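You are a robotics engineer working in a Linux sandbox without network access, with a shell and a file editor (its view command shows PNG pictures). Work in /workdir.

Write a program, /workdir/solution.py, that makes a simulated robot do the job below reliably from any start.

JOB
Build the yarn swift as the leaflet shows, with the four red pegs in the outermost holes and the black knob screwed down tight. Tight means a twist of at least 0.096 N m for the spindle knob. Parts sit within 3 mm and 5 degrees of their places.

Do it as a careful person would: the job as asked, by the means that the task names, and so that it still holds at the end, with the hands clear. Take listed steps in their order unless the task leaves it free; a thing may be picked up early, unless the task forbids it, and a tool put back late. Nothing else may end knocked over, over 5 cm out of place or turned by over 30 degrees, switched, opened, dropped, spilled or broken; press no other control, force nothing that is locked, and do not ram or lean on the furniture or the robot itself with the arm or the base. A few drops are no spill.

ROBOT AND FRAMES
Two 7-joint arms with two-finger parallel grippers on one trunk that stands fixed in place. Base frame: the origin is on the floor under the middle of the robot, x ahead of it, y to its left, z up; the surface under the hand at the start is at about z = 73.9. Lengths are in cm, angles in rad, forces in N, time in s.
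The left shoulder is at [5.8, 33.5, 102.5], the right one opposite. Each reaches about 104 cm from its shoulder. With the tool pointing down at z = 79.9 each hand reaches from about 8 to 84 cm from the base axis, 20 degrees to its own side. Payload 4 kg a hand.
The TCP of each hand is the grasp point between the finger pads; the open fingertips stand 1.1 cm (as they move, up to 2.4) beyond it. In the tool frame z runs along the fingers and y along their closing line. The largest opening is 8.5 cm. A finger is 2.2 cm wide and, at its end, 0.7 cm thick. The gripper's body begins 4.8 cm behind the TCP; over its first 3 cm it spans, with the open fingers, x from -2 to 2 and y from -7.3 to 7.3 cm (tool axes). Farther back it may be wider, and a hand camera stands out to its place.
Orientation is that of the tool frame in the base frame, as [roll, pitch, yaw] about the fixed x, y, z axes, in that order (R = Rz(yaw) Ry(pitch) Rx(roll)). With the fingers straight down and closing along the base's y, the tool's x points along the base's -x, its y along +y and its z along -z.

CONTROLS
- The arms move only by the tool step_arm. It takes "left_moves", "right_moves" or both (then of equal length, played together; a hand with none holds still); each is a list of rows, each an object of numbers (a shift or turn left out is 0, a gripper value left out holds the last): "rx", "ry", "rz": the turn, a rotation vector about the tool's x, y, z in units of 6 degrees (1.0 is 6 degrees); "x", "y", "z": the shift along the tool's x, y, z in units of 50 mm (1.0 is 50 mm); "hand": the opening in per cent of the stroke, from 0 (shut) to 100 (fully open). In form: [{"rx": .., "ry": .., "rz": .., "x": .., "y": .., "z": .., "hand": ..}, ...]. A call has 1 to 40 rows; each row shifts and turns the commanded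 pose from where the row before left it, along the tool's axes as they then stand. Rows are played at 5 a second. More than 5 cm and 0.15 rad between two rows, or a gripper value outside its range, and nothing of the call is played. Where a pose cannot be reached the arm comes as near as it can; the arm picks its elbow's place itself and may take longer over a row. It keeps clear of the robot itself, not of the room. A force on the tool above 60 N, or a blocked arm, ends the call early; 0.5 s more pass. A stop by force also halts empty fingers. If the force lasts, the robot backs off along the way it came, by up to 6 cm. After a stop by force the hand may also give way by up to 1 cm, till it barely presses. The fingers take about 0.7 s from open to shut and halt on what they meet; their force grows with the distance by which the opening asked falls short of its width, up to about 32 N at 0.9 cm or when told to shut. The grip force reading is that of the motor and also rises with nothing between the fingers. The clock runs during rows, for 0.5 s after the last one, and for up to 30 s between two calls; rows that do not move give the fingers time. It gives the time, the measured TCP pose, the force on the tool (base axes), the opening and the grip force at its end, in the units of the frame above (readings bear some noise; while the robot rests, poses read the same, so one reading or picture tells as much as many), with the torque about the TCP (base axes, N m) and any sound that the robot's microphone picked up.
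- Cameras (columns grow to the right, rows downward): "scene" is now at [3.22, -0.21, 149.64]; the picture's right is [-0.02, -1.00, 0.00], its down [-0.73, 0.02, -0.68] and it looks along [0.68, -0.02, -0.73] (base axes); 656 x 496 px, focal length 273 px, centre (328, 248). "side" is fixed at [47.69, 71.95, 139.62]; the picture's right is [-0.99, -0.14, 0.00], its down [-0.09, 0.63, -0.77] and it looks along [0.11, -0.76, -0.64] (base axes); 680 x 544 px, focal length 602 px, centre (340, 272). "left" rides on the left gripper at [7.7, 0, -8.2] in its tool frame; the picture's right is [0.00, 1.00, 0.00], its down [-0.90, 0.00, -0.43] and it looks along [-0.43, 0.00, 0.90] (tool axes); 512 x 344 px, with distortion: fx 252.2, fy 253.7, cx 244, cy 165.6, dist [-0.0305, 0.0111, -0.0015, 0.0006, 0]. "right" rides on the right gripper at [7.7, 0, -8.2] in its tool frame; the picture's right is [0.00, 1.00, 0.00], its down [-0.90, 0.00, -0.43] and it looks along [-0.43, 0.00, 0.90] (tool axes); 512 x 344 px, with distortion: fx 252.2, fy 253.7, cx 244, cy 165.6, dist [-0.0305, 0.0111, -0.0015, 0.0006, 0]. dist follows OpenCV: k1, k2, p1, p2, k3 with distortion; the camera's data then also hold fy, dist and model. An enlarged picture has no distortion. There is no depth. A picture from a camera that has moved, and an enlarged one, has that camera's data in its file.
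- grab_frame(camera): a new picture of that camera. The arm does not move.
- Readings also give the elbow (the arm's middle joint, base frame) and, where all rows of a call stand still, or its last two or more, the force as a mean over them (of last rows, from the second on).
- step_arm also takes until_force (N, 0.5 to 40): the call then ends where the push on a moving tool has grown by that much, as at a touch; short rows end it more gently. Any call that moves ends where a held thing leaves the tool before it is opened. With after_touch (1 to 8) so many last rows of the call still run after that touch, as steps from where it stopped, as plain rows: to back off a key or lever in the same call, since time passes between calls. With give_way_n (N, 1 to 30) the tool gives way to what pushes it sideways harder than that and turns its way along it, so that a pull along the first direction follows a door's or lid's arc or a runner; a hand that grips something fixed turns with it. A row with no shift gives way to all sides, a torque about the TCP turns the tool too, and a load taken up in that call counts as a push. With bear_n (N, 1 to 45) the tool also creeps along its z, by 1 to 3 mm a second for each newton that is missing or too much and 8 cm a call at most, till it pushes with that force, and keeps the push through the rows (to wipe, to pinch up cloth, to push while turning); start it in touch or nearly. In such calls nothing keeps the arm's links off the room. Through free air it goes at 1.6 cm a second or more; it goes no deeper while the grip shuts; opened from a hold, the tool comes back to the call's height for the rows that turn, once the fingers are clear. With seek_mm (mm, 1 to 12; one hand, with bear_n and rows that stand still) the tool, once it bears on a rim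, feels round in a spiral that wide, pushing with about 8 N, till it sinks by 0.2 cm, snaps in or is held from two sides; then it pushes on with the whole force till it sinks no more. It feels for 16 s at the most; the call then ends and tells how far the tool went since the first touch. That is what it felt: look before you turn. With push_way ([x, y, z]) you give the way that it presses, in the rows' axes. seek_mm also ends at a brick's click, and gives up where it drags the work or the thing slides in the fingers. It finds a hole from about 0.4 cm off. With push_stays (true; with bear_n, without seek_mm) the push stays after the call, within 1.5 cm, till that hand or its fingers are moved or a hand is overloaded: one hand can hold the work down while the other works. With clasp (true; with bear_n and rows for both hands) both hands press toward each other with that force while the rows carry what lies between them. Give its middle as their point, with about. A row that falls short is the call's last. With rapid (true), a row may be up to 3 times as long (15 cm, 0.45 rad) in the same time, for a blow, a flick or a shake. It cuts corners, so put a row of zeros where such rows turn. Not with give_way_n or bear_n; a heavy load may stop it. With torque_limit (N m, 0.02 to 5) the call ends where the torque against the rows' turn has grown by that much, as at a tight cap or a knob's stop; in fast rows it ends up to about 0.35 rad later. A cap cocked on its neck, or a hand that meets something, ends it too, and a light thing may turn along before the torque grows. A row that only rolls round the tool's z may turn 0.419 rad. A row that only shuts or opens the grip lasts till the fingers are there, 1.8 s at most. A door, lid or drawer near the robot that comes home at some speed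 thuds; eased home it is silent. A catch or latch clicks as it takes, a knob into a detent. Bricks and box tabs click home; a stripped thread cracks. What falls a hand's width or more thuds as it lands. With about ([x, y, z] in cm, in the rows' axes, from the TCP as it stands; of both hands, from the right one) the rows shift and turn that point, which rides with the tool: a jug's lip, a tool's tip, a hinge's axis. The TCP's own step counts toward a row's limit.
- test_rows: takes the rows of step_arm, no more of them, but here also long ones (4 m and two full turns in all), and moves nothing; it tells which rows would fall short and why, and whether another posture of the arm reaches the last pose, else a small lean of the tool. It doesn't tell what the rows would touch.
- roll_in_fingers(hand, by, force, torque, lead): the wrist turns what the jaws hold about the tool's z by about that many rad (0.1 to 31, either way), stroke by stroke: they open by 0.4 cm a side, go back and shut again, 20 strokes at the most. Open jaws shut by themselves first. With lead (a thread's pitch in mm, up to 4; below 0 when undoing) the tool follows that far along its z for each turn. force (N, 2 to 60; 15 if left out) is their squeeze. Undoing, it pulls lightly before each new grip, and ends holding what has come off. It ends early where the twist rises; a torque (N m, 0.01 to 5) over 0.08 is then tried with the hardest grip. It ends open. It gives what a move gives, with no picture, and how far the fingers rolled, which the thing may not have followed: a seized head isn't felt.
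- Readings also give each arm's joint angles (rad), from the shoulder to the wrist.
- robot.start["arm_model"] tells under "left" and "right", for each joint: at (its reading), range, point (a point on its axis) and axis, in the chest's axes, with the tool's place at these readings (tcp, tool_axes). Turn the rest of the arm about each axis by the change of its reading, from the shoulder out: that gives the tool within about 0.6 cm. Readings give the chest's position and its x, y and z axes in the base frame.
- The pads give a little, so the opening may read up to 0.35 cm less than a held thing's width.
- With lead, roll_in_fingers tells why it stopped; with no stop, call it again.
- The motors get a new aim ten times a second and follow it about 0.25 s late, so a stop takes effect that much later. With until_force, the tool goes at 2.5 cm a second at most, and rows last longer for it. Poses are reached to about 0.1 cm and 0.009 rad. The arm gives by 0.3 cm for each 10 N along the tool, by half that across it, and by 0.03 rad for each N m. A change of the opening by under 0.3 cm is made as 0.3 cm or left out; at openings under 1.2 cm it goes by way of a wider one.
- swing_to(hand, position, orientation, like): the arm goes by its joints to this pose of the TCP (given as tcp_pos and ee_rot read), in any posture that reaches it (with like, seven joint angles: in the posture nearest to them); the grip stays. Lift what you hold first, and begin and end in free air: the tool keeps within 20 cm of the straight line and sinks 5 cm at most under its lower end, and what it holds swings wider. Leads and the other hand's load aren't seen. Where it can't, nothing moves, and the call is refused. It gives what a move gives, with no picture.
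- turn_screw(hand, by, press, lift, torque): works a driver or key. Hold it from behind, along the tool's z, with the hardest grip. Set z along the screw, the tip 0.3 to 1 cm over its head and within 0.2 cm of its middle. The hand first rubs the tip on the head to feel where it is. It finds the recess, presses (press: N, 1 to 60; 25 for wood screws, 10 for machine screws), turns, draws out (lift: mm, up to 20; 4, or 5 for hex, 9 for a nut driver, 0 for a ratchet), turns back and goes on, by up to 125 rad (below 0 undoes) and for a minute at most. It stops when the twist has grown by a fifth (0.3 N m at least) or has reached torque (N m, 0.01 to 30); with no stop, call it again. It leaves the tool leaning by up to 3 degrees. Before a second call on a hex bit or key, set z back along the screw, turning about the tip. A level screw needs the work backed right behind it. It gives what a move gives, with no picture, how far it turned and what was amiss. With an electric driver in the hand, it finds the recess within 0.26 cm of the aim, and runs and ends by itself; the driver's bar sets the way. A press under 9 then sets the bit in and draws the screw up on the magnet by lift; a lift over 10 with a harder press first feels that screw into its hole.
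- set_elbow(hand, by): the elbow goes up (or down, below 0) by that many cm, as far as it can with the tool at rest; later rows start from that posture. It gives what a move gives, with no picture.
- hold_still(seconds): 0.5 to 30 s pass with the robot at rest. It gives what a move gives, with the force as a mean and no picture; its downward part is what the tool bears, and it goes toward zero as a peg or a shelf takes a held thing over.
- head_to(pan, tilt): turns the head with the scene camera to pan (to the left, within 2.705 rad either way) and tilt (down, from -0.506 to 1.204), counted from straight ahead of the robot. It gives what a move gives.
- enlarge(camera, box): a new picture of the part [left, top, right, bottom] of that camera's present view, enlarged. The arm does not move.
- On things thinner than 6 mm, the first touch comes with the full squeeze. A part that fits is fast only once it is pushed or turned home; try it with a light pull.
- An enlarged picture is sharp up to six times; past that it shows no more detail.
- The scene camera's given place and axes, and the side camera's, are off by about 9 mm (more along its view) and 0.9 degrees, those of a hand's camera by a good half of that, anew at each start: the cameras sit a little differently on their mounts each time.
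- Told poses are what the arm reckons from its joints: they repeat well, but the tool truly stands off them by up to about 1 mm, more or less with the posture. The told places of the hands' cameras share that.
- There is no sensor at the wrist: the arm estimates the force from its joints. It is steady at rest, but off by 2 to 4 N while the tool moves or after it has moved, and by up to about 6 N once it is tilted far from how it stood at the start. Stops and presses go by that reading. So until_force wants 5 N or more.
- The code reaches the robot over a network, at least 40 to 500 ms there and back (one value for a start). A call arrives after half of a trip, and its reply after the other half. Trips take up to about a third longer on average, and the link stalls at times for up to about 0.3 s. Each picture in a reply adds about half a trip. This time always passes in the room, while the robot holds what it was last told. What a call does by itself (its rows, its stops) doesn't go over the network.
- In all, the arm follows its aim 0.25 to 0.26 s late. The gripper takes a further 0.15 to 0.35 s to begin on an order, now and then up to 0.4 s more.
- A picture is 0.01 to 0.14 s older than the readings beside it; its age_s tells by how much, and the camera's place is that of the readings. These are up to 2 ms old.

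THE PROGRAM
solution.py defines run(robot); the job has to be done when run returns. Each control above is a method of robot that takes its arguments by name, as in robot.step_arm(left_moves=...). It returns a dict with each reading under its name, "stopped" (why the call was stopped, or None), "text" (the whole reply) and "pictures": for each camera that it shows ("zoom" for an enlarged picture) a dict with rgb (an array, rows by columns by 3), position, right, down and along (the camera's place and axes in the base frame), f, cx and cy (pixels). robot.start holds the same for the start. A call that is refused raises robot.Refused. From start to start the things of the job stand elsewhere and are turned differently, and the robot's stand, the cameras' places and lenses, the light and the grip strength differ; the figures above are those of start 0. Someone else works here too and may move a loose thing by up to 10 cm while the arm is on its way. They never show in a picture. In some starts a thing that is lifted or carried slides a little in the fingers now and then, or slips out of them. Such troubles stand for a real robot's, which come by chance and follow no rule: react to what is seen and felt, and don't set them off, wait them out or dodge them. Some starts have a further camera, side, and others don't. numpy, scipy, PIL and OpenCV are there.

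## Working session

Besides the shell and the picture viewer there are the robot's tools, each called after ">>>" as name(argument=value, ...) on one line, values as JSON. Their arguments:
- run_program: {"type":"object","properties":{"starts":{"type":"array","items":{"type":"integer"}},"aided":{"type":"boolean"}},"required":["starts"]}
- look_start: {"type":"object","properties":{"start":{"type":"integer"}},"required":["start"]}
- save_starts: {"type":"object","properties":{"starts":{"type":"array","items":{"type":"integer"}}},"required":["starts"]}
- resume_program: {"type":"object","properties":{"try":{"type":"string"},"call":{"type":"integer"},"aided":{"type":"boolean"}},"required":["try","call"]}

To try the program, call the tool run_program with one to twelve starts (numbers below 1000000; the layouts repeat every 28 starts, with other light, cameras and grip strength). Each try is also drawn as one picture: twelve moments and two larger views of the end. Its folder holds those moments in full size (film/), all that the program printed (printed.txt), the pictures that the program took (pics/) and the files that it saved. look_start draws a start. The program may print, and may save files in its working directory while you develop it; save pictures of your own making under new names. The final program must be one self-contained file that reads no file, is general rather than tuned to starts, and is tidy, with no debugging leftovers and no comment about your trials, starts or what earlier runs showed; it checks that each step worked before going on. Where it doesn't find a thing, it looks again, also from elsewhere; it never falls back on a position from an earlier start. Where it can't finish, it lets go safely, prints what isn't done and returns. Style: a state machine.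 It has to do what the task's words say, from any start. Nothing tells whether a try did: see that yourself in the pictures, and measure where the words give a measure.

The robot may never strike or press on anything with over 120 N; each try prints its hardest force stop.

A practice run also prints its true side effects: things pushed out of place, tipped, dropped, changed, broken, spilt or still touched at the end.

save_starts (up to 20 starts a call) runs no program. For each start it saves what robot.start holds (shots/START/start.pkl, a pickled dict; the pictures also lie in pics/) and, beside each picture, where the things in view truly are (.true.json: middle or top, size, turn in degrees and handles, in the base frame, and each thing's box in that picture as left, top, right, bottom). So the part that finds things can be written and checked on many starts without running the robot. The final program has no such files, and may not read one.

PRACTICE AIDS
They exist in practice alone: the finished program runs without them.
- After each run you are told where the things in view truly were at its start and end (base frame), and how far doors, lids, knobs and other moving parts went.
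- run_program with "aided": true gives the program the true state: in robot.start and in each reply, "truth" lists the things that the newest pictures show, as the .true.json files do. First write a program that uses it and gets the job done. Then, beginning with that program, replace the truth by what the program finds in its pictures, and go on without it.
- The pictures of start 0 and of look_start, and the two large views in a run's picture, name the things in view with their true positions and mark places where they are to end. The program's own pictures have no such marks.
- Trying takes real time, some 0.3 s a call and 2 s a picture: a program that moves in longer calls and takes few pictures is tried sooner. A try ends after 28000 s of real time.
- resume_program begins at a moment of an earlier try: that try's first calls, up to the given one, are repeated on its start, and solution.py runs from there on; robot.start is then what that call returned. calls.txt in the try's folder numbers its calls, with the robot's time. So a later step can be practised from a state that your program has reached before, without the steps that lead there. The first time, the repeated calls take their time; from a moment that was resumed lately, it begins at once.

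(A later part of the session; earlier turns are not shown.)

```bash
cd /workdir && cat src/a_geom.py src/b_parts.py src/c_fit.py
```

```text
"""Builds the yarn swift: collar, pale arm, dark arm, knob, then the four pegs.

The head camera finds the parts; the hand cameras, calibrated on the arms of
the kit, measure them closely by fitting their outlines to the pictures.  Each
pick and each placement is planned for reach and clearance and then checked.
Lengths are in cm and angles in rad; a pose is a 4 x 4 matrix in the base frame.
"""
import contextlib
import copy
import enum
import itertools
import math
from typing import NamedTuple

import cv2
import numpy as np
from scipy.spatial import ConvexHull
from scipy.spatial.transform import Rotation

DEG = np.pi / 180
AHEAD, _, UP = np.eye(3)


class Setback(Exception):
    """A step did not work; the robot looks round anew and takes it up again."""


# ---------------------------------------------------------------- geometry

def turn(vector):
    return cv2.Rodrigues(np.asarray(vector, float))[0]


def turn_vector(axes):
    return Rotation.from_matrix(axes).as_rotvec()


def pose(place=(0, 0, 0), axes=np.eye(3)):
    matrix = np.eye(4)
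    matrix[:3, :3], matrix[:3, 3] = axes, place
    return matrix


def carried(matrix, points):
    return np.asarray(points) @ matrix[:3, :3].T + matrix[:3, 3]


def seen_from(frame, placed):
    return np.linalg.inv(frame) @ placed


def level(angle):
    return np.array([np.cos(angle), np.sin(angle), 0.0])


def bearing(vector):
    return np.arctan2(vector[1], vector[0])


def tipping(axis, heading):
    """The angle by which an axis leans from the upright toward the heading."""
    return np.arctan2(axis @ level(heading), axis[2])


def nearest(angle, to, period=2 * np.pi):
    return to + (angle - to + period / 2) % period - period / 2


def length(vectors):
    return np.linalg.norm(vectors, axis=-1)


def line(start, end, spacing):
    return np.linspace(start, end, int(length(np.subtract(end, start)) / spacing) + 2)


def around(point, reach):
    return point + reach * np.vstack([np.eye(3), -np.eye(3)])


def ring(radius, height, count=48):
    angles = np.arange(count) * 2 * np.pi / count
    return np.c_[radius * np.cos(angles), radius * np.sin(angles), np.full(count, height)]


def cheapest(entries):
    """Entries that begin with their cost, in its order."""
    return sorted(entries, key=lambda entry: entry[0])


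def tool_axes(heading, lean):
    """Fingers down, the camera looking toward `heading`; `lean` swings the fingertips that way."""
    x, y, out, down = math.cos(heading), math.sin(heading), math.sin(lean), math.cos(lean)
    return np.array([[-x * down, -y, x * out], [-y * down, x, y * out], [-out, 0, -down]])


class Solid:
    """A convex body, given by its corners."""

    def __init__(self, corners):
        self.corners = np.asarray(corners, float)
        self.planes = np.unique(ConvexHull(self.corners).equations.round(6), axis=0)

    def blocks(self, eye, points, margin=0.0, beyond=1.0):
        """Which lines of sight from the eye to the points pass through the body."""
        outside = self.planes[:, :3] @ eye + self.planes[:, 3] - margin
        rate = (points - eye) @ self.planes[:, :3].T
        crossing = -outside / np.where(abs(rate) < 1e-9, 1e-9, rate)
        enters = np.where(rate < -1e-9, crossing, 0).max(1)
        leaves = np.where(rate < -1e-9, beyond, crossing).min(1)
        return enters < leaves


def solve(errors, spread, start=None, rounds=3):
    """Robust least squares: `errors` come in units of their noise, `spread` is each unknown's prior."""
    spread = np.asarray(spread, float)
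    unknowns = np.zeros(len(spread)) if start is None else np.array(start, float)
    free = np.flatnonzero(spread)
    for _ in range(rounds):
        error, weight = errors(unknowns)
        steps = np.eye(len(spread))[free] * 1e-4
        slopes = np.array([errors(unknowns + step)[0] - error for step in steps]) / 1e-4
        weighted = slopes * weight / (1 + error ** 2)
        prior = spread[free] ** -2
        unknowns[free] -= np.linalg.solve(weighted @ slopes.T + np.diag(prior),
                                          weighted @ error + prior * unknowns[free])
    return unknowns


# ---------------------------------------------------------------- the kit, at its nominal size

BAR_LENGTH, BAR_WIDTH, BAR_HEIGHT = 42.0, 3.05, 1.72
HOLE_PLACES, HOLE_RADIUS, BORE_RADIUS, NOTCH = (11.46, 15.28, 19.1), 0.508, 0.468, 1.6
FOOT_RADIUS, FOOT_HEIGHT, SPINDLE_TOP = 7.17, 2.26, 6.98
COLLAR_HEIGHT, KNOB_HEIGHT, PEG_HEIGHT, TENON = 1.52, 2.89, 8.56, 1.23
BLOCK_HALF, BLOCK_HEIGHT = 5.25, 1.4

# Turned parts: convex pieces, each a list of (radius, height) from the bottom up.
PROFILES = {
    "foot": [[(FOOT_RADIUS, 0.58), (FOOT_RADIUS, 1.86), (6.8, FOOT_HEIGHT)],
             [(0.38, FOOT_HEIGHT), (0.38, SPINDLE_TOP)]],
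    "collar": [[(1.585, 0), (1.63, 0.05), (1.63, 1.47), (1.585, COLLAR_HEIGHT)]],
    "knob": [[(1.04, 0), (1.04, 1.53)], [(1.58, 1.53), (1.58, 2.6), (1.31, KNOB_HEIGHT)]],
    "peg": [[(0.35, 0), (0.48, 0.15), (0.48, TENON)], [(0.868, TENON), (0.727, 7.2)],
            [(0.727, 7.2), (0.895, 7.62), (0.858, 8.16), (0.49, PEG_HEIGHT)]],
}


class Part:
    """One thing of the kit; its origin is the middle of its underside."""
    overturned = False
    likely, clear = 0.53, 0.72  # shares of its outline that have to show for it to be found, and to leave no doubt

    def __init__(self, kind, placed, scale):
        self.kind, self.pose, self.scale = kind, placed, scale
        self.quality = 0.0

    @property
    def place(self):
        return self.pose[:3, 3]

    @property
    def axis(self):
        return self.pose[:3, 2]

    @property
    def middle(self):
        return self.world(UP * self.height / 2)

    @property
    def upright(self):
        return self.axis[2] > 0.998

    @property
    def shape(self):
        """Points all over its outside."""
        return self.world(self.skin)

    @property
    def close_up(self):
        """What a close look at it has to show."""
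        return np.vstack([self.world(self.focus), around(self.middle, max(3.0, self.height / 2))])

    def at(self, placed):
        twin = copy.copy(self)
        twin.pose = placed
        return twin

    def world(self, points):
        return carried(self.pose, np.asarray(points) * self.scale)

    def local(self, points):
        return carried(np.linalg.inv(self.pose), points) / self.scale

    def moved(self, shift=(0, 0, 0), spin=np.eye(3), about=np.zeros(3)):
        return self.at(pose(about + shift - spin @ about, spin) @ self.pose)

    def gripped(self, tool):
        """The part as it lies once the tool's pads have squared and centred it."""
        closing = tool[:3, 1]
        return self.moved(closing * ((tool[:3, 3] - self.middle) @ closing),
                          turn(np.cross(self.flank(closing), closing)), self.middle)

    def hides(self, eye, points):
        eye, points = self.local(eye), self.local(points)
        return np.any([solid.blocks(eye, points, 0.15) for solid in self.solids], axis=0)


class Turned(Part):
    """The foot, the collar, the knob or a peg."""
    SOLIDS = {kind: [Solid(np.vstack([ring(*point) for point in piece])) for piece in pieces]
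              for kind, pieces in PROFILES.items()}

    def __init__(self, kind, placed, scale):
        super().__init__(kind, placed, scale)
        self.solids, self.height = self.SOLIDS[kind], PROFILES[kind][-1][-1][1]
        rings = [ring(radius, height, 8 + int(5 * radius)) for piece in PROFILES[kind]
                 for lower, upper in zip(piece, piece[1:]) for radius, height in line(lower, upper, 1.5)]
        self.skin = np.vstack([np.zeros(3), *rings])
        self.focus = self.skin[self.skin[:, 2] < 3]

    def columns(self):
        """What it takes up, seen from above: rows of two end points, a radius and the height of the top."""
        return [[*self.world(UP * piece[0][1])[:2], *self.world(UP * piece[-1][1])[:2],
                 max(piece)[0] * self.scale, self.world(solid.corners)[:, 2].max()]
                for piece, solid in zip(PROFILES[self.kind], self.solids)]

    def headings(self):
        """The headings with which a hand can hold it, its axis lying flat between the pads."""
        if abs(self.axis[2]) > 0.99:
            return np.arange(36) * 10 * DEG
        return bearing(self.axis) + np.array([0, np.pi])

    def flank(self, closing):
        """The way that the side faces on which a pad closes."""
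        return closing - self.axis * (self.axis @ closing)

    def tipped(self, heading):
        return tipping(self.axis, heading)

    def outline(self, view):
        """Points on the edges that the view should show, and the edges' directions."""
        eye = self.local(view.eye)
        points, tangents = [], []
        for solid in self.solids:
            pixels = view.project(self.world(solid.corners)).astype(np.float32)
            order = cv2.convexHull(pixels, returnPoints=False).ravel()
            order = np.r_[order, order[0]]
            run = np.r_[0, np.cumsum(length(np.diff(pixels[order], axis=0)))]
            marks = np.linspace(0, run[-1], int(np.clip(run[-1] / 4, 24, 140)), endpoint=False)
            side = np.searchsorted(run, marks, "right") - 1
            first, step = solid.corners[order[side]], np.diff(solid.corners[order], axis=0)[side]
            rim = first + step * ((marks - run[side]) / np.diff(run)[side])[:, None]
            free = np.ones(len(rim), bool)
            for other in self.solids:
                if other is not solid:
                    free &= ~other.blocks(eye, rim, 0.02, beyond=9.0)
            points.append(rim[free])
            tangents.append(step[free])
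        if self.kind == "collar" and not 0 < eye[2] < COLLAR_HEIGHT:
            bore = ring(BORE_RADIUS, COLLAR_HEIGHT - 0.05 if eye[2] > 0 else 0.05, 36)
            points.append(bore)
            tangents.append(np.cross(UP, bore))
        if self.kind == "peg" and eye[2] - PEG_HEIGHT > 0.4 * length(eye[:2]):
            crown = ring(0.49, PEG_HEIGHT, 30)
            points.append(crown)
            tangents.append(np.cross(UP, crown))
        return np.vstack(points), np.vstack(tangents)


class Bar(Part):
    """One of the two arms, along its x axis: "pale" is notched above, "dark" below."""
    height = BAR_HEIGHT
    likely, clear = 0.68, 0.88  # other things have straight edges too
    solids = [Solid(list(itertools.product((-BAR_LENGTH / 2, BAR_LENGTH / 2),
                                           (-BAR_WIDTH / 2, BAR_WIDTH / 2), (0, BAR_HEIGHT))))]
    holes = np.array([(side * x, 0, BAR_HEIGHT) for side in (-1, 1) for x in HOLE_PLACES])
    skin = np.vstack([line(corner, corner * (-1, 1, 1), 1.0) for corner in solids[0].corners[:4]])
    focus = solids[0].corners * (0.15, 1, 1)

    @property
    def heading(self):
        return bearing(self.pose[:3, 0])

    @property
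    def overturned(self):
        return self.axis[2] < abs(self.pose[2, 1])

    def columns(self):
        stops = self.world(line(-AHEAD, AHEAD, 0.7) * (BAR_LENGTH / 2 - 0.5) + UP * BAR_HEIGHT / 2)
        half_high = abs(self.pose[2, 1:3]) @ (BAR_WIDTH, BAR_HEIGHT) * self.scale / 2
        return [[*start[:2], *end[:2], BAR_WIDTH / 2 * self.scale, max(start[2], end[2]) + half_high]
                for start, end in zip(stops, stops[1:])]

    def headings(self):
        return self.heading + np.array([0, np.pi])

    def flank(self, closing):
        return max((side * self.pose[:3, k] for side in (-1, 1) for k in (1, 2)), key=closing.dot)

    def tipped(self, heading):
        return nearest(tipping(self.pose[:3, 0], heading) - np.pi / 2, 0, np.pi)

    def outline(self, view):
        eye = self.local(view.eye)
        x, y = BAR_LENGTH / 2, BAR_WIDTH / 2
        sides = [((end * x, 0.2 - y), (end * x, y - 0.2), end * eye[0] - x) for end in (-1, 1)]
        sides += [((end * (NOTCH + 0.3), side * y), (end * (x - 0.2), side * y), side * eye[1] - y)
                  for end in (-1, 1) for side in (-1, 1)]
        edges = [ring(HOLE_RADIUS, 0) + hole for hole in self.holes if eye[2] > BAR_HEIGHT + 0.15 * abs(eye[1])]
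        in_notch = (self.kind == "pale") == (eye[2] > 0)
        if abs(eye[2] - BAR_HEIGHT / 2) > 1 + max(0.15 * abs(eye[1]), 0.7 * abs(eye[0]) * in_notch):
            edges.append(ring(BORE_RADIUS, BAR_HEIGHT * (0.5 if in_notch else eye[2] > 0)))
        on_rings = sum(map(len, edges))
        for (start, end, before), (height, above) in itertools.product(sides, ((0, -eye[2]),
                                                                               (BAR_HEIGHT, eye[2] - BAR_HEIGHT))):
            least, most = sorted((before, above))  # of a face seen at a grazing angle, either edge may show
            if most > 0.15 * abs(least) and not 0.025 * most < least < 0.15 * most:
                edges.append(line((*start, height), (*end, height), 0.2))
        if not edges:
            return np.zeros((2, 0, 3))
        points, tangents = np.vstack(edges), np.vstack([np.gradient(edge, axis=0) for edge in edges])
        pixels_apart = np.where(np.arange(1, len(points)) < on_rings, 2.5, 10)
        run = np.cumsum(length(np.diff(view.project(self.world(points)), axis=0)) / pixels_apart)
        spaced = np.flatnonzero(np.diff(run // 1)) + 1
        return points[spaced], tangents[spaced]


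class Block(Part):
    """The square block on the tray that the pegs come in."""
    height = BLOCK_HEIGHT
    skin = np.array(list(itertools.product((-BLOCK_HALF, BLOCK_HALF), (-BLOCK_HALF, BLOCK_HALF), (0, BLOCK_HEIGHT))))
    solids = [Solid(skin * (1, 1, 0.7))]  # a little low, so that it does not hide what lies on it

    def columns(self):
        rows = line((1 - BLOCK_HALF, 1 - BLOCK_HALF, BLOCK_HEIGHT), (1 - BLOCK_HALF, BLOCK_HALF - 1, BLOCK_HEIGHT), 2)
        return [[*start[:2], *end[:2], 1.15, end[2]]
                for start, end in zip(self.world(rows), self.world(rows * (-1, 1, 1)))]


def new_part(kind, placed, scale):
    return (Turned if kind in PROFILES else Bar)(kind, placed, scale)


# ---------------------------------------------------------------- the gripper

WIDE_OPEN = 8.5
PAD = 1.1  # half the width of a finger

# For each kind: the height at which it is held, its width there, and how far the fingertips go past that.
GRIPS = {"foot": (5.0, 0.76, 2.0), "collar": (0.76, 3.26, 0.5), "knob": (2.07, 3.16, 0.7), "peg": (4.4, 1.6, 2.0),
         "pale": (0.86, BAR_WIDTH, 0.5), "dark": (0.86, BAR_WIDTH, 0.5)}
BAR_GRIP = 3.3  # an arm is held this far from its middle, so that the camera sees the spindle's hole
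SLIDES = {"pale": (4.0,), "dark": (4.0,), "peg": (1.2, -1.0)}  # grips farther along, where the usual one has no room


def fingertip(opening):
    """How far the fingertips stand beyond the TCP."""
    return np.sqrt(5.715 ** 2 - ((opening - 1.25) / 2) ** 2) - 3.315


def gripper_pieces(opening):
    """Half of the hand as prisms along the tool's x: (x from, x to, outline in y and z)."""
    pad, tip = opening / 2, fingertip(opening)
    return [
        (-PAD, PAD, [(pad, tip - 3.75), (pad, tip), (pad + 0.75, tip), (pad + 0.75, tip - 3.75)]),
        (-0.8, 0.8, [(pad + 0.7, tip - 4), (pad + 0.7, tip - 0.6), (pad + 1.4, tip - 0.6),
                     (pad + 1.7, tip - 4)]),
        (-1.5, 1.5, [(pad + 0.3, tip - 5.6), (pad + 0.3, tip - 3.6), (pad + 1.8, tip - 3.6),
                     (pad + 3.1, tip - 4.3), (7.0, -6.6), (7.0, -8)]),
        (-2.0, 2.0, [(0, -8), (0, -4.8), (3.8, -4.8), (3.8, -8)]),
        (-5.6, -3.0, [(0, -12.3), (0, -8.5), (1.5, -8.5), (1.5, -12.3)]),
        (6.5, 10.1, [(0, -11.7), (0, -8), (1.5, -8), (1.5, -11.7)]),
        (3.7, 8.1, [(0, -19), (0, -13.8), (5, -13.8), (5, -19)]),
    ]


def gripper_skin(opening):
    """Points all over the hand and its wrist, in the tool's frame."""
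    hand = [(x, side * y, z) for back, front, outline in gripper_pieces(opening) for side in (-1, 1)
            for start, end in zip(outline, outline[1:] + outline[:1]) for y, z in line(start, end, 1.6)[1:]
            for x in np.linspace(back, front, int((front - back) / 1.6) + 2)]
    return np.vstack([hand, *(ring(np.interp(back, (13, 14, 28), (4, 4.8, 5.6)), -back, 18)
                              for back in range(8, 37, 2))])


class Fingers:
    """The fingers of a hand, as something that stands in a camera's way."""

    def __init__(self, tool, opening):
        self.to_tool = np.linalg.inv(tool)
        self.solids = [Solid([(x, side * y, z) for x in (back, front) for y, z in outline])
                       for back, front, outline in gripper_pieces(opening)[:3] for side in (-1, 1)]

    def hides(self, eye, points):
        eye, points = carried(self.to_tool, eye), carried(self.to_tool, points)
        return np.any([solid.blocks(eye, points, 0.2) for solid in self.solids], axis=0)


# ---------------------------------------------------------------- pictures and outline fitting

class View:
    """A picture without distortion, with its camera and what stands in its way."""

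    def __init__(self, picture, camera):
        axes = np.c_[picture["right"], picture["down"], picture["along"]]
        self.told = pose(picture["position"], Rotation.from_matrix(axes).as_matrix())
        self.focal, self.centre = picture["f"], np.array([picture["cx"], picture["cy"]])
        self.rgb = np.sqrt(cv2.GaussianBlur(picture["rgb"].astype(np.float32) ** 2, (0, 0), 0.8))
        self.size = np.array(self.rgb.shape[1::-1])
        self.camera, self.hidden_by = camera, camera.hidden_by

    @property
    def frame(self):
        return self.told @ self.camera.error

    @property
    def eye(self):
        return self.frame[:3, 3]

    def depth(self, points):
        return (points - self.eye) @ self.frame[:3, 2]

    def project(self, points, frame=None):
        frame = self.frame if frame is None else frame
        seen = (points - frame[:3, 3]) @ frame[:3, :3]
        return seen[..., :2] / np.maximum(seen[..., 2:], 0.5) * self.focal + self.centre

    def on_plane(self, pixels, height):
        flat = (np.asarray(pixels, float) - self.centre) / self.focal
        rays = flat @ self.frame[:3, :2].T + self.frame[:3, 2]
        return self.eye + rays * (height - self.eye[2]) / np.minimum(rays[..., 2:], -1e-3)

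    def sample(self, pixels, image=None):
        return cv2.remap(self.rgb if image is None else image, pixels.astype(np.float32), None,
                         cv2.INTER_LINEAR, borderMode=cv2.BORDER_REPLICATE)

    def shows(self, points, hidden_by=()):
        pixels = self.project(points)
        shown = (self.depth(points) > 3) & np.all((pixels > 3) & (pixels < self.size - 4), axis=1)
        for thing in (*self.hidden_by, *hidden_by):
            if shown.any():
                shown[shown] = ~thing.hides(self.eye, points[shown])
        return shown


class Camera:
    """A camera of the robot; `error` is how it truly sits against its told pose."""

    def __init__(self, robot, name):
        self.robot, self.name = robot, name
        self.error, self.hidden_by = np.eye(4), []
        self.lens = View(robot.start["pictures"][name], self)
        self.told = self.lens.told

    def look(self, points=None):
        """A new view: the whole, or enlarged to show these points."""
        size = self.lens.size
        corner, span = np.zeros(2), size
        if points is not None:
            pixels = np.clip(self.lens.project(points, self.told @ self.error), 0, size)
            span = size * np.clip(1.25 * max(np.ptp(pixels, axis=0) / size) + 0.04, 1 / 6, 1)
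            corner = np.clip((pixels.min(0) + pixels.max(0) - span) / 2, 0, size - span)
        box = [int(edge) for edge in (*corner, *(corner + span))]
        view = View(self.robot.enlarge(camera=self.name, box=box)["pictures"]["zoom"], self)
        self.told = view.told
        return view


class Edges:
    """The visible outline of a part in one view, and where the picture has edges near it."""
    CONTRAST = 1.5  # grey levels a pixel

    def __init__(self, part, view, hidden_by):
        points, tangents = part.outline(view)
        shown = view.shows(part.world(points), hidden_by)
        self.view, self.points = view, points[shown]
        self.world = part.world(self.points)
        self.pixels = view.project(self.world)
        along = view.project(part.world(self.points + 0.01 * tangents[shown])) - self.pixels
        self.normals = along[:, ::-1] * (1, -1) / np.maximum(length(along), 1e-9)[:, None]
        self.grain = view.depth(self.world) / view.focal  # cm a pixel
        self.noise = np.maximum(0.5, (0.04 if part.kind == "knob" else 0.02) / self.grain)

    def support(self, motions, trials, coarseness):
        """How well each trial, a mix of the outline's motions, lays it on edges of the right direction."""
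        shrink = float(min(1, np.median(self.grain) / coarseness))
        image = cv2.resize(self.view.rgb, None, fx=shrink, fy=shrink, interpolation=cv2.INTER_AREA)
        du, dv = np.gradient(image, axis=1), np.gradient(image, axis=0)
        uu, uv, vv = (du * du).sum(2), (du * dv).sum(2), (dv * dv).sum(2)
        whole = uu + vv + 4 * self.CONTRAST ** 2
        shares = [(c * c * uu + 2 * c * s * uv + s * s * vv) / whole for c, s, _ in ring(1, 0, 24)[:12]]
        maps = np.array([cv2.GaussianBlur(np.pad(share ** 4, 1), (0, 0), 0.8) for share in shares])
        bins = np.rint(np.arctan2(*self.normals.T[::-1]) * 12 / np.pi).astype(int) % 12
        total, stride = np.zeros(len(trials)), len(bins) // 100 + 1
        for index in range(0, len(bins), stride):
            pixels = self.view.project(self.world[index] + trials @ motions[:, index])
            u, v = np.clip((pixels + 0.5) * shrink + 1, 0, np.array(image.shape[1::-1]) + 1).astype(int).T
            total += maps[bins[index], v, u]
        return total * stride

    def match(self, reach):
        """Finds, across the outline, the likeliest edge within `reach` cm."""
        width = np.maximum(reach / self.grain, 3 * self.noise + 0.5)
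        steps = np.arange(-int(width.max()) - 2, int(width.max()) + 3)
        spots = self.pixels[:, None] + steps[:, None] * self.normals[:, None]
        sideways = self.normals[:, None, ::-1] * (1.5, -1.5)
        left, right = self.view.sample(spots + sideways), self.view.sample(spots - sideways)
        light = (left ** 2 + right ** 2 + self.view.sample(spots) ** 2) / 3  # a lens blurs light, not grey levels
        across = length(np.gradient(light, axis=1)) / np.sqrt(4 * light.mean((1, 2)) + 1)[:, None]
        peak = (across[:, 1:-1] > across[:, :-2]) & (across[:, 1:-1] >= across[:, 2:])
        peak &= (across > np.maximum(self.CONTRAST, length(left - right) / 2))[:, 1:-1]
        merit = peak * np.sqrt(across[:, 1:-1]) * np.maximum(0, 1.2 - (steps[1:-1] / width[:, None]) ** 2)
        rows, best = np.arange(len(merit)), merit.argmax(1) + 1
        before, top, after = (across[rows, best + k] for k in (-1, 0, 1))
        offset = steps[best] + 0.5 * (after - before) / np.maximum(2 * top - before - after, 1e-6)
        self.found = merit.max(1) > 0
        self.targets = self.pixels + np.where(self.found, offset, 0)[:, None] * self.normals
        return self

    def errors(self, part):
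        miss = self.view.project(part.world(self.points)) - self.targets
        return (miss * self.normals).sum(1) / self.noise


def likely_changes(outlines, moved, spread, count):
    """Searches a grid over all that `spread` allows for the few best changes of pose."""
    motions = [np.array([moved(step).world(edges.points) - edges.world for step in np.diag(spread) * 1e-3]) * 1e3
               for edges in outlines]
    across = np.hstack([((edges.view.project(edges.world + motion * 1e-3) - edges.pixels) * edges.normals).sum(2)
                        * edges.grain * 1e3 for edges, motion in zip(outlines, motions)])
    sizes, ways = np.linalg.eigh(across @ across.T / across.shape[1])
    sizes = np.sqrt(np.maximum(sizes, 1e-12))
    coarseness = max(0.04, 0.7 * np.median(outlines[0].grain))
    while np.prod(2 * (2.5 * sizes // coarseness) + 1) > 30000:
        coarseness *= 1.15
    grid = np.stack(np.meshgrid(*[np.arange(-n, n + 1) for n in 2.5 * sizes // coarseness]), -1).reshape(-1, 6)
    grid = grid[length(grid * coarseness / sizes) < 2.7]
    trials = (grid * coarseness / sizes) @ ways.T
    score = sum(edges.support(motion, trials, coarseness * 1.2) for edges, motion in zip(outlines, motions))
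    best = []
    while len(best) < count and score.max() > 0:
        best.append(trials[score.argmax()] * spread)
        score[length(grid - grid[score.argmax()]) < 2.5] = 0
    return best


def fit(part, views, shift, tilt=(0, 0, 0), axes=np.eye(3), about=None, hidden_by=(), tries=3):
    """The part, moved so that its outline lies on the views' edges; the share that does is its quality.

    `shift` and `tilt` tell how far it may be off along and about `axes`, which stand at `about`.
    """
    about = part.middle if about is None else about
    spread = np.r_[shift, tilt]

    def moved(change):
        return part.moved(axes @ change[:3], turn(axes @ change[3:]), about)

    def outlines(change):
        every = [Edges(moved(change), view, hidden_by) for view in views]
        return [edges for edges in every if len(edges.points) >= 12]

    def refined(change):
        for width in (0.2, 0.14, 0.1, 0.06, 0.06):
            matches = [edges.match(width) for edges in outlines(change)]
            if not matches:
                return 0.0, change
            found, ease = np.concatenate([edges.found for edges in matches]), width / 0.06

            def errors(trial):
                there = moved(trial)
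                return np.concatenate([edges.errors(there) for edges in matches]) / ease, found * 0.2 * ease ** 2

            change = solve(errors, spread, change, rounds=2)
        return np.mean(found / (1 + (errors(change)[0] / 2) ** 4)), change

    def merit(outcome):
        return outcome[0] - 0.01 * np.sum((outcome[1] / np.maximum(spread, 1e-9)) ** 2)

    first = outlines(np.zeros(6))
    starts = [np.zeros(6)] + (likely_changes(first, moved, spread, tries) if first and tries else [])
    quality, change = max(map(refined, starts), key=merit)
    result = moved(change)
    result.quality = float(quality)
    return result
```

```bash
cd /workdir && cat src/d_calib.py src/e_find.py src/f_arm.py
```

```text
# ---------------------------------------------------------------- calibration

def calibrate_hand(camera, seen, bar):
    """Sets the camera's error so that the edges seen in its views agree on the bar.

    Returns the bar with its true scale; its quality is the worst view's agreement.
    """
    found = np.concatenate([edges.found for edges in seen])

    def adjusted(change):
        camera.error = pose(change[:3], turn(change[3:6]))
        there = bar.moved(change[6:9], turn(UP * change[9]), bar.place)
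        there.scale = bar.scale * (1 + change[10])
        return there

    change = np.zeros(11)
    for ease in (60, 20, 6, 2):
        def errors(trial):
            there = adjusted(trial)
            return np.concatenate([edges.errors(there) for edges in seen]) / ease, found * 0.04 * ease ** 2

        change = solve(errors, [0.4, 0.4, 0.8] + [0.5 * DEG] * 3 + [2, 2, 2, 3 * DEG, 0.04], change)
    result = adjusted(change)
    result.quality = float(min(np.mean(abs(edges.errors(result)[edges.found]) < 4) for edges in seen))
    return result


def calibrate_head(view, sightings, bars):
    """Sets the camera's error so that the bars, as it saw them, come to lie where the hands measured them."""
    pixels = view.project(np.vstack([sighting.world(Bar.holes) for sighting in sightings]))
    holes = np.vstack([bar.world(Bar.holes * np.sign(np.cos(bar.heading - sighting.heading) * np.r_[1, 0, 0] + UP))
                       for bar, sighting in zip(bars, sightings)])

    def errors(change):
        frame = view.told @ pose(change[:3], turn(change[3:]))
        miss = (view.project(holes, frame) - pixels) * view.depth(holes)[:, None] / view.focal
        return miss.ravel() / ease, ease ** 2 * 30

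    change = None
    for ease in (3, 0.3):
        change = solve(errors, [0.6, 0.6, 1.2] + [0.6 * DEG] * 3, change)
    view.camera.error = pose(change[:3], turn(change[3:]))


# ---------------------------------------------------------------- the work place

CELL = 0.25  # cm a pixel in views from above
TRAY_HALF, RIM_HEIGHT, RIM_WIDTH, TRAY_FLOOR = (15.0, 40.5), 0.45, 0.9, 0.6
BEHIND_TRAY = 15  # the hands keep within this of the tray's far side, clear of the leaflet

# Log of red over green, of blue over green and of brightness, each against the mat's: middle and spread.
COLOURS = {
    "mat": ((0, 0, 0), (0.08, 0.09, 0.5)),
    "foot": ((0.38, -0.18, 0.65), (0.17, 0.2, 0.35)),
    "pale": ((0.38, -0.16, 0.7), (0.17, 0.2, 0.35)),
    "dark": ((0.42, 0.0, 0.0), (0.2, 0.2, 0.35)),
    "collar": ((0.12, 0.22, 0.9), (0.14, 0.2, 0.4)),
    "knob": ((0.15, 0.24, -0.3), (0.14, 0.15, 0.7)),
    "peg": ((1.3, 0, -0.2), (0.42, 9, 0.9)),
}


def tones(rgb):
    logs = np.log(rgb + 6)
    return np.stack([logs[..., 0] - logs[..., 1], logs[..., 2] - logs[..., 1], np.log(rgb.mean(-1) + 6)], -1)


def likeness(against_mat, kind):
    middle, spread = COLOURS[kind]
    return np.exp(-0.5 * length((against_mat - middle) / spread) ** 2).astype(np.float32)


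def plan_grid(centre, heading, half, cell=CELL):
    """Places on a level rectangle, as a picture whose columns run along `heading`."""
    along, across = np.meshgrid(*[cell * np.arange(-int(size / cell), int(size / cell) + 1) for size in half],
                                indexing="ij")
    return centre + along[..., None] * level(heading) + across[..., None] * level(heading + np.pi / 2)


class Tray:
    """The green mat: its middle, the heading of its short side and its half sizes."""

    def __init__(self, view, height):
        grid, offsets = plan_grid((65, 0, height), 0, (40, 85)), plan_grid(np.zeros(3), 0, (50, 50))
        seen = tones(view.sample(view.project(grid)))
        self.half, best = np.array(TRAY_HALF), -np.inf
        for heading in np.arange(-40, 41, 2) * DEG:  # the mat is less red than the table round it
            margin = (self.half - abs(offsets @ turn(UP * heading))[..., :2]).min(-1)
            inner, outer = margin > 0, (margin < 0) & (margin > -5)
            contrast = cv2.filter2D(seen[..., 0], -1, outer / outer.sum() - inner / inner.sum())
            if contrast.max() > best:
                best, self.centre, self.heading = contrast.max(), grid.reshape(-1, 3)[contrast.argmax()], heading
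        mat = self.margin(grid) > 0
        for _ in range(3):
            green = likeness(seen - np.median(seen[mat], axis=0), "mat") * (self.margin(grid) > -3)
            mat = cv2.morphologyEx(green, cv2.MORPH_OPEN, np.ones((3, 3))) > 0.2
            if not mat.any():
                raise Setback("the tray is not in sight")
            corners = cv2.boxPoints(cv2.minAreaRect(grid[mat][:, :2].astype(np.float32)))
            short, long = sorted(np.diff(corners[:3], axis=0), key=length)
            self.centre, self.heading = np.r_[corners.mean(0), height], nearest(bearing(short), 0, np.pi)
            self.half = np.array([length(short), length(long)]) / 2
        if max(abs(self.half / TRAY_HALF - 1)) > 0.15:
            raise Setback("the tray is not seen whole")

    @property
    def pose(self):
        return pose(self.centre, turn(UP * self.heading))

    def grid(self, beyond, cell=CELL):
        return plan_grid(self.centre, self.heading, self.half + beyond, cell)

    def margin(self, points):
        """How far inside the rim the points lie."""
        return (self.half - abs((points - self.centre) @ turn(UP * self.heading))[..., :2]).min(-1)

    def floor(self, points):
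        """The height of the mat, the rim or the table under the points."""
        margin = self.margin(points)
        return self.centre[2] + np.where(margin > 0, 0, np.where(margin > -RIM_WIDTH, RIM_HEIGHT, -TRAY_FLOOR))

    def surfaced(self, part, eye):
        """A part that was fitted too deep, brought up onto the mat or the table along the line of sight."""
        sunk = self.centre[2] - TRAY_FLOOR * (self.margin(part.shape).min() < -RIM_WIDTH) - part.shape[:, 2].min()
        return part.moved((eye - part.middle) * max(sunk, 0) / (eye - part.middle)[2])


class Obstacles:
    """The tray and things on it, as upright columns to keep clear of."""

    def __init__(self, tray, things):
        rows = np.array([column for thing in things for column in thing.columns()]).reshape(-1, 6)
        self.starts, ends = rows[:, :2] @ (1, 1j), rows[:, 2:4] @ (1, 1j)
        self.tray, self.runs, self.radii, self.tops = tray, ends - self.starts + 1e-6, rows[:, 4], rows[:, 5]

    def beside(self, points):
        """How far each point lies outside each column, seen from above."""
        offsets = points[:, None, :2] @ (1, 1j) - self.starts
        return abs(offsets - np.clip((offsets * self.runs ** -1).real, 0, 1) * self.runs) - self.radii

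    def room(self, points):
        """The least gap between the points and the columns, with some allowance for sideways errors."""
        behind = self.tray.half[0] + BEHIND_TRAY - ((points - self.tray.centre) @ level(self.tray.heading)).max()
        low = points[points[:, 2] < self.tops.max(initial=0) + 4]
        return np.maximum(self.beside(low) - 0.25, low[:, 2:] - self.tops).min(initial=behind)

    def ground(self, points, margin=0.0):
        """The height of the highest thing under each point, or within `margin` of it."""
        return np.maximum(self.tray.floor(points), ((self.beside(points) < margin) * self.tops).max(1, initial=0))

    def rise(self, points, margin):
        """How far the points have to go up to clear everything by `margin`."""
        return max(0.0, (self.ground(points, margin) + margin - points[:, 2]).max())


# ---------------------------------------------------------------- finding things

SURE = 0.6  # the share of its outline that has to show of a part in its expected place

# Length, width and height of the patch that each thing makes.
PATCHES = {"foot": (14, 14, 2), "pale": (42, 3.2, 1.5), "dark": (42, 3.2, 1.5),
           "collar": (3.2, 3.2, 1), "knob": (3.2, 3.2, 1.7), "peg": (7, 1.6, 0.9)}
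LOOK_ALIKES = {"peg": "peg", "knob": "dark"}


def sure(part):
    if part.quality < SURE:
        raise Setback(f"the {part.kind} is not seen clearly")
    return part


def likeliest(fits):
    """Of fits that are made one by one, the first that is clearly right, or else the best, if there is any."""
    best = None
    for part in fits:
        best = part if best is None or part.quality > best.quality else best
        if best.quality > best.clear:
            break
    return best


def patches(kind, view, tray, known, count):
    """Middles and headings of the likeliest patches of the kind's colour and size, apart from known things."""
    long, wide, height = PATCHES[kind]
    mat = tray.grid(-2, 2.0).reshape(-1, 3)
    mat = mat[view.shows(mat, known)]
    if len(mat) < 10:
        return []
    image = likeness(tones(view.rgb) - np.median(tones(view.sample(view.project(mat)[None]))[0], axis=0), kind)
    for part in known:
        for corners in (part.world(solid.corners) for solid in part.solids):
            if LOOK_ALIKES.get(kind) == part.kind and view.depth(corners).min() > 3:
                cv2.fillConvexPoly(image, cv2.convexHull(view.project(corners).round().astype(np.int32)), 0)
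    grid = tray.grid(BEHIND_TRAY + 5) + UP * height
    above = view.sample(view.project(grid), np.pad(image[1:-1, 1:-1], 1))
    offsets = plan_grid(np.zeros(3), tray.heading, [long / 2 + 1.75] * 2)
    headings = np.arange(0, np.pi, wide / long / 2) if long > wide else np.zeros(1)
    scores = []
    for heading in headings:
        along, across = abs(offsets @ level(heading)), abs(offsets @ level(heading + np.pi / 2))
        outside = np.hypot(np.maximum(along - (long - wide) / 2, 0), across) - wide / 2
        inner, outer = outside < -0.2, (outside > 0.4) & (outside < 1.5)
        scores.append(cv2.filter2D(above, -1, (inner / inner.sum() - outer / outer.sum()).astype(np.float32)))
    score, way = np.max(scores, axis=0), np.argmax(scores, axis=0)
    found = []
    while len(found) < count and score.max() > 0.12:
        peak = np.unravel_index(score.argmax(), score.shape)
        found.append((grid[peak], headings[way[peak]]))
        along, across = (abs((grid - grid[peak]) @ level(found[-1][1] + quarter)) for quarter in (0, np.pi / 2))
        score[(along < 0.7 * long) & (across < wide)] = 0
    return found


def attitudes(kind, heading):
    """The ways in which a kind of thing may rest, the usual one first: its axes and the height of its middle."""
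    def tipped(towards, angle=90):
        return turn(UP * towards) @ turn([0, angle * DEG, 0])

    if kind == "collar":
        return [(np.eye(3), COLLAR_HEIGHT / 2)] + [(tipped(step * 30 * DEG), 1.63) for step in range(6)]
    if kind == "knob":
        return ([(tipped(0, angle), KNOB_HEIGHT / 2) for angle in (0, 180)]
                + [(tipped(step * 30 * DEG, 82), 1.5) for step in range(12)])
    if kind == "peg":
        return [(np.eye(3), PEG_HEIGHT / 2 + 0.1), (tipped(heading), 0.88), (tipped(heading + np.pi), 0.88)]
    if kind == "foot":
        return [(np.eye(3), SPINDLE_TOP / 2)] + [(tipped(step * 60 * DEG, 9), SPINDLE_TOP / 2 + 1) for step in range(6)]
    flat = turn(UP * heading)
    return [(flat, BAR_HEIGHT / 2)] + [(flat @ turn(AHEAD * roll * DEG), 1.5) for roll in (90, 25, -25, 65, -65)]


def marks(bar, view, hidden_by):
    """For each point on the bar's ends and holes, whether the view shows it."""
    edges = Edges(bar, view, hidden_by)
    on_marks = abs(edges.points[:, 1]) < BAR_WIDTH / 2 - 0.1
    return edges.match(0.06).found[on_marks] if on_marks.any() else np.zeros(0)


def settle_bar(bar, views, shift, hidden_by, height):
    """Fits a bar; since long edges prove little, its ends and holes decide how far along and which way up it lies."""
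    axes, tilt = turn(UP * bar.heading), np.array([4 * height, 3 * height, 3 * shift]) * DEG
    best = bar = fit(bar, views, (shift, shift, height), tilt, axes, hidden_by=hidden_by)
    shown, eye = marks(bar, views[0], hidden_by), bar.local(views[0].eye)
    rolls = (0, np.pi) if abs(eye[2] - BAR_HEIGHT / 2) > 0.45 * abs(eye[1]) else (0,)
    for roll in rolls if np.sum(shown - 0.7) < 12 else ():
        twin = bar.moved(spin=turn(roll * bar.pose[:3, 0]), about=bar.middle)
        twin = fit(twin, views, (2.5, shift / 2, height / 2), tilt / 4, axes, hidden_by=hidden_by)
        twin_shown = marks(twin, views[0], hidden_by)
        if np.sum(twin_shown - 0.6) > np.sum(shown - 0.6) + 3:
            best, shown = twin, twin_shown
    best.quality *= np.sqrt((shown.sum() + 3) / (len(shown) + 5))
    return best


def settle(part, views, shift, hidden_by, height=0.3):
    """Fits a part that rests somewhere near where it is thought to be."""
    if isinstance(part, Bar):
        return settle_bar(part, views, shift, hidden_by, height)
    spread = (shift, shift, height)
    if abs(part.axis[2]) > 0.998:
        plumb = part.moved(spin=turn(np.cross(part.axis, UP * part.axis[2])), about=part.middle)
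        return fit(plumb, views, spread, hidden_by=hidden_by)
    return fit(part, views, spread, np.array([5, 5, 10]) * DEG, turn(UP * bearing(part.axis)), hidden_by=hidden_by)


def fit_whole_bar(bar, view, shift, axes):
    """Fits a bar that may be a hole or more out of place along its length."""
    step = (HOLE_PLACES[1] - HOLE_PLACES[0]) * bar.pose[:3, 0]
    for sides in ([0], [-1, 0, 1], [0]):
        bar = max((fit(bar.moved(side * step), [view], shift, [1.2 * DEG] * 3, axes) for side in sides),
                  key=lambda part: part.quality)
    return bar


def candidates(kind, patch, view, scene):
    """Fits of the kind at a patch, in each attitude and on each surface along that line of sight."""
    (spot, heading), known, scale = patch, scene.things(), scene.scale
    ground = Obstacles(scene.tray, [thing for thing in known if thing.kind not in ("collar", "knob", "peg")]).ground
    surfaces = sorted({*ground(line(spot, view.on_plane(view.project(spot), spot[2] + 10), 1.0)).round(1)})
    for (axes, height), surface in itertools.product(attitudes(kind, heading), surfaces):
        part = new_part(kind, pose(axes=axes), scale)
        over_patch = (SPINDLE_TOP / 2 - PATCHES[kind][2]) * (kind == "foot")
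        middle = view.on_plane(view.project(spot), surface + height * scale - over_patch)
        if abs(ground(middle[None], 0.5)[0] - surface) < 1.6:
            part = part.moved(middle + UP * over_patch - part.middle)
            part = settle(part, [view], 0.7, known, 1.2 if isinstance(part, Bar) else 0.4)
            part.quality -= scene.doubt(part) + 0.4 * max(0, 0.75 - view.shows(part.shape, known).mean())
            yield scene.tray.surfaced(part, view.eye)


def search(camera, whole, kind, scene):
    """A thing of this kind that the camera sees apart from the known ones, or None."""
    long, wide, _ = PATCHES[kind]

    def fits():
        for patch in patches(kind, whole, scene.tray, scene.things(), 3):
            ends = patch[0] + np.outer((-1, 1), level(patch[1])) * (long - wide) / 2
            view = camera.look(np.vstack([around(end, wide / 2 + 1.5) for end in ends]))
            yield from candidates(kind, patch, view, scene)

    part = likeliest(fits())
    return part if part and part.quality > part.likely else None


# ---------------------------------------------------------------- the arms

class Stance(NamedTuple):
    """A pose of the tool; unless it is banked, its fingers close along a level line."""
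    place: np.ndarray
    heading: float
    lean: float
    bank: float = 0.0

    @classmethod
    def of(cls, tool, near_heading):
        return cls(tool[:3, 3], nearest(bearing(-tool[:3, 0]), near_heading), -np.arcsin(tool[2, 0]),
                   np.arctan2(-tool[2, 1], -tool[2, 2]))

    @property
    def tool(self):
        return pose(self.place, tool_axes(self.heading, self.lean) @ turn(AHEAD * self.bank))

    def shifted(self, by):
        return self._replace(place=self.place + by)

    def advanced(self, by):
        return self.shifted(self.tool[:3, 2] * by)

    def at_least(self, height):
        return self.shifted(UP * max(0, height - self.place[2]))

    def way_to(self, goal, step, swing):
        turned = length(np.subtract(goal[1:], self[1:]))
        count = int(max(length(goal.place - self.place) / step, turned / swing)) + 1
        return [Stance(*(a + (b - a) * k / count for a, b in zip(self, goal))) for k in range(1, count + 1)]


def row(shift=np.zeros(3), spin=np.zeros(3)):
    return dict(zip(("x", "y", "z", "rx", "ry", "rz"), np.r_[shift / 5, spin / (6 * DEG)].tolist()))


class Arm:
    """One arm with its camera; `load` is the part that it holds, posed in the tool's frame."""
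    UPPER_ARM, FOREARM, HAND = 42.1, 31.45, 31.0
    REACH, ROLL, LEAST_BEND, MOST_BEND = 71.0, 130 * DEG, 15 * DEG, 110 * DEG
    FINEST_SHIFT, FINEST_TILT = 0.075, 0.4 * DEG  # poses are reached only to about a millimetre and half a degree

    def __init__(self, robot, side):
        self.robot, self.side, self.sign = robot, side, 1 if side == "left" else -1
        self.shoulder = np.array([6.0, 33.3 * self.sign, 102.5])
        self.rest = Stance(np.array([30.0, 55.0 * self.sign, 105.0]), np.pi + self.sign * 20 * DEG, 0.0)
        self.camera, self.mount, self.load = Camera(robot, side), None, None
        self.read(robot.start)

    def read(self, reply):
        place, angles, self.opening, joints = (np.array(reply[f"{self.side}_{name}"], float)
                                               for name in ("tcp_pos", "ee_rot", "width", "joint angles"))
        tool = pose(place, Rotation.from_euler("xyz", angles).as_matrix())
        flipped = abs(joints[4]) > np.pi / 2
        self.twisted = flipped or abs(joints[2]) > 2
        self.stance = Stance.of(tool, self.inward(place) - self.sign * joints[6] * (not flipped))
        self.mount = seen_from(tool, self.camera.told) if self.mount is None else self.mount
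        self.camera.told = tool @ self.mount
        self.camera.hidden_by = [Fingers(tool, self.opening)]
        return reply

    @property
    def tool(self):
        """The tool's pose by the last reading or, more finely, by the last picture of the hand's camera."""
        return self.camera.told @ np.linalg.inv(self.mount)

    @property
    def held(self):
        return self.load.at(self.tool @ self.load.pose)

    @held.setter
    def held(self, part):
        self.load = part.at(seen_from(self.tool, part.pose))

    def span(self, point):
        return length((point - self.shoulder)[..., :2])

    def inward(self, point):
        """The heading at which the wrist's roll is in the middle of its range."""
        return bearing(point - self.shoulder) + np.pi

    def standing(self, place, heading, lean):
        return Stance(place, nearest(heading, self.inward(place)), lean)

    def wrist(self, stance):
        """The wrist's place, from the shoulder."""
        return stance.place - self.HAND * stance.tool[:3, 2] - self.shoulder

    def stretch(self, stance):
        return length(self.wrist(stance))

    def bend(self, stance):
        """By how much the hand points lower than the forearm, with the elbow up."""
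        wrist, stretch, fingers = self.wrist(stance), self.stretch(stance), stance.tool[:3, 2]
        cosine = (stretch ** 2 + self.FOREARM ** 2 - self.UPPER_ARM ** 2) / (2 * stretch * self.FOREARM)
        return np.arcsin(wrist[2] / stretch) + np.arcsin(np.clip(cosine, -1, 1)) + tipping(-fingers, bearing(wrist))

    def raised(self, stance, height):
        """The stance at this height at least, leaning back on the way up as far as the arm needs."""
        high = stance.at_least(height)
        leans = np.linspace(stance.lean, stance.lean - 2 * DEG * (high.place[2] - stance.place[2]), 8)
        return next((option for option in (high._replace(lean=lean) for lean in leans)
                     if self.bend(option) < self.MOST_BEND and self.stretch(option) < self.REACH), high)

    def reaches(self, stance, rise=8.0):
        return (abs(stance.heading - self.inward(stance.place)) < self.ROLL
                and self.stretch(stance) > 28 and self.stretch(stance.shifted(UP * rise)) < self.REACH)

    def rows(self, stances, step, swing):
        rows, tool = [], self.tool
        for start, end in zip((self.stance, *stances), stances):
            for stance in start.way_to(end, step, swing):
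                change, tool = seen_from(tool, stance.tool), stance.tool
                rows.append(row(change[:3, 3], turn_vector(change[:3, :3])))
        return rows

    def can_pass(self, *stances):
        reply = self.robot.test_rows(**{f"{self.side}_moves": self.rows(stances, 12, 0.5)[:40]})
        return "every row is in reach" in reply["text"]

    def step(self, rows, **options):
        return self.read(self.robot.step_arm(**{f"{self.side}_moves": rows}, **options))["stopped"]

    def play(self, rows, touch=None):
        """Plays the rows and comes to rest; with `touch` (N), returns True where it stopped at a contact."""
        rows = rows + [row()] * 3
        for first in range(0, len(rows), 40):
            stopped = self.step(rows[first:first + 40], **({"until_force": touch} if touch else {}))
            self.check_load()
            if stopped and touch:
                return True
            if stopped:
                raise Setback(f"the {self.side} arm was stopped: {stopped}")
        return False

    def move(self, *stances, step=3.0, touch=None):
        touched = self.play(self.rows(stances, step, 0.13), touch)
        if not touched and length(self.stance.place - stances[-1].place) > 1.2:
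            raise Setback(f"the {self.side} arm fell short")

    def retire(self, height):
        """Goes up and to rest, with its joints in their usual posture."""
        self.play(self.rows([self.raised(self.stance, height)], 3.0, 0.13))
        direct = self.can_pass(self.rest)
        if direct:
            self.move(self.rest, step=4.0)
        if self.twisted or not direct:
            self.untwist()
            self.move(self.rest, step=4.0)

    def untwist(self):
        """Straightens the wrist, so that the joints can swing back while the hand hardly moves."""
        straight = Stance(self.shoulder + (45, 0, 14), np.pi, -65 * DEG)
        self.play(self.rows([self.stance._replace(place=straight.place), straight], 4.0, 0.13))
        self.read(self.robot.swing_to(hand=self.side, position=straight.place.tolist(), like=[0, 0, 0, 2, 0, 0, 0],
                                      orientation=Rotation.from_matrix(straight.tool[:3, :3]).as_euler("xyz").tolist()))

    def nudge(self, shift=np.zeros(3), spin=np.zeros(3)):
        """A small step that leaves the rest of the commanded pose just as it is."""
        self.play([row(shift @ self.tool[:3, :3], spin @ self.tool[:3, :3])])

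    def align(self, axis, shift=np.zeros(3)):
        """A small step that also tilts the load about its lower end, if it is out of line with the axis."""
        spin = np.cross(self.held.axis, axis)
        spin *= length(spin) > self.FINEST_TILT
        self.nudge(shift + np.cross(spin, self.tool[:3, 3] - self.held.place), spin)

    def trim(self, aside):
        """Moves the load's lower end sideways, a peg's the last bit by a slight tilt; False if it is there."""
        if length(aside) > self.FINEST_SHIFT:
            self.nudge(aside)
        elif length(aside) > 0.03 and self.load.kind == "peg":
            self.nudge(spin=np.cross(aside, UP) / (self.tool[2, 3] - self.held.place[2]))
        else:
            return False
        return True

    def grip(self, *openings):
        if abs(self.opening - openings[-1]) > 0.3:
            self.step([{"hand": 100 * opening / WIDE_OPEN} for opening in openings])

    def take(self, part):
        self.grip(0)
        self.held = part.gripped(self.tool)

    def holds(self):
        width = BAR_HEIGHT if abs(self.load.axis[1]) > 0.7 else GRIPS[self.load.kind][1]
        return abs(self.opening - width * self.load.scale) < 0.5

    def check_load(self):
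        if self.load and not self.holds():
            raise Setback(f"the {self.load.kind} is not in the hand")

    def wait(self, seconds):
        self.read(self.robot.hold_still(seconds=seconds))
```

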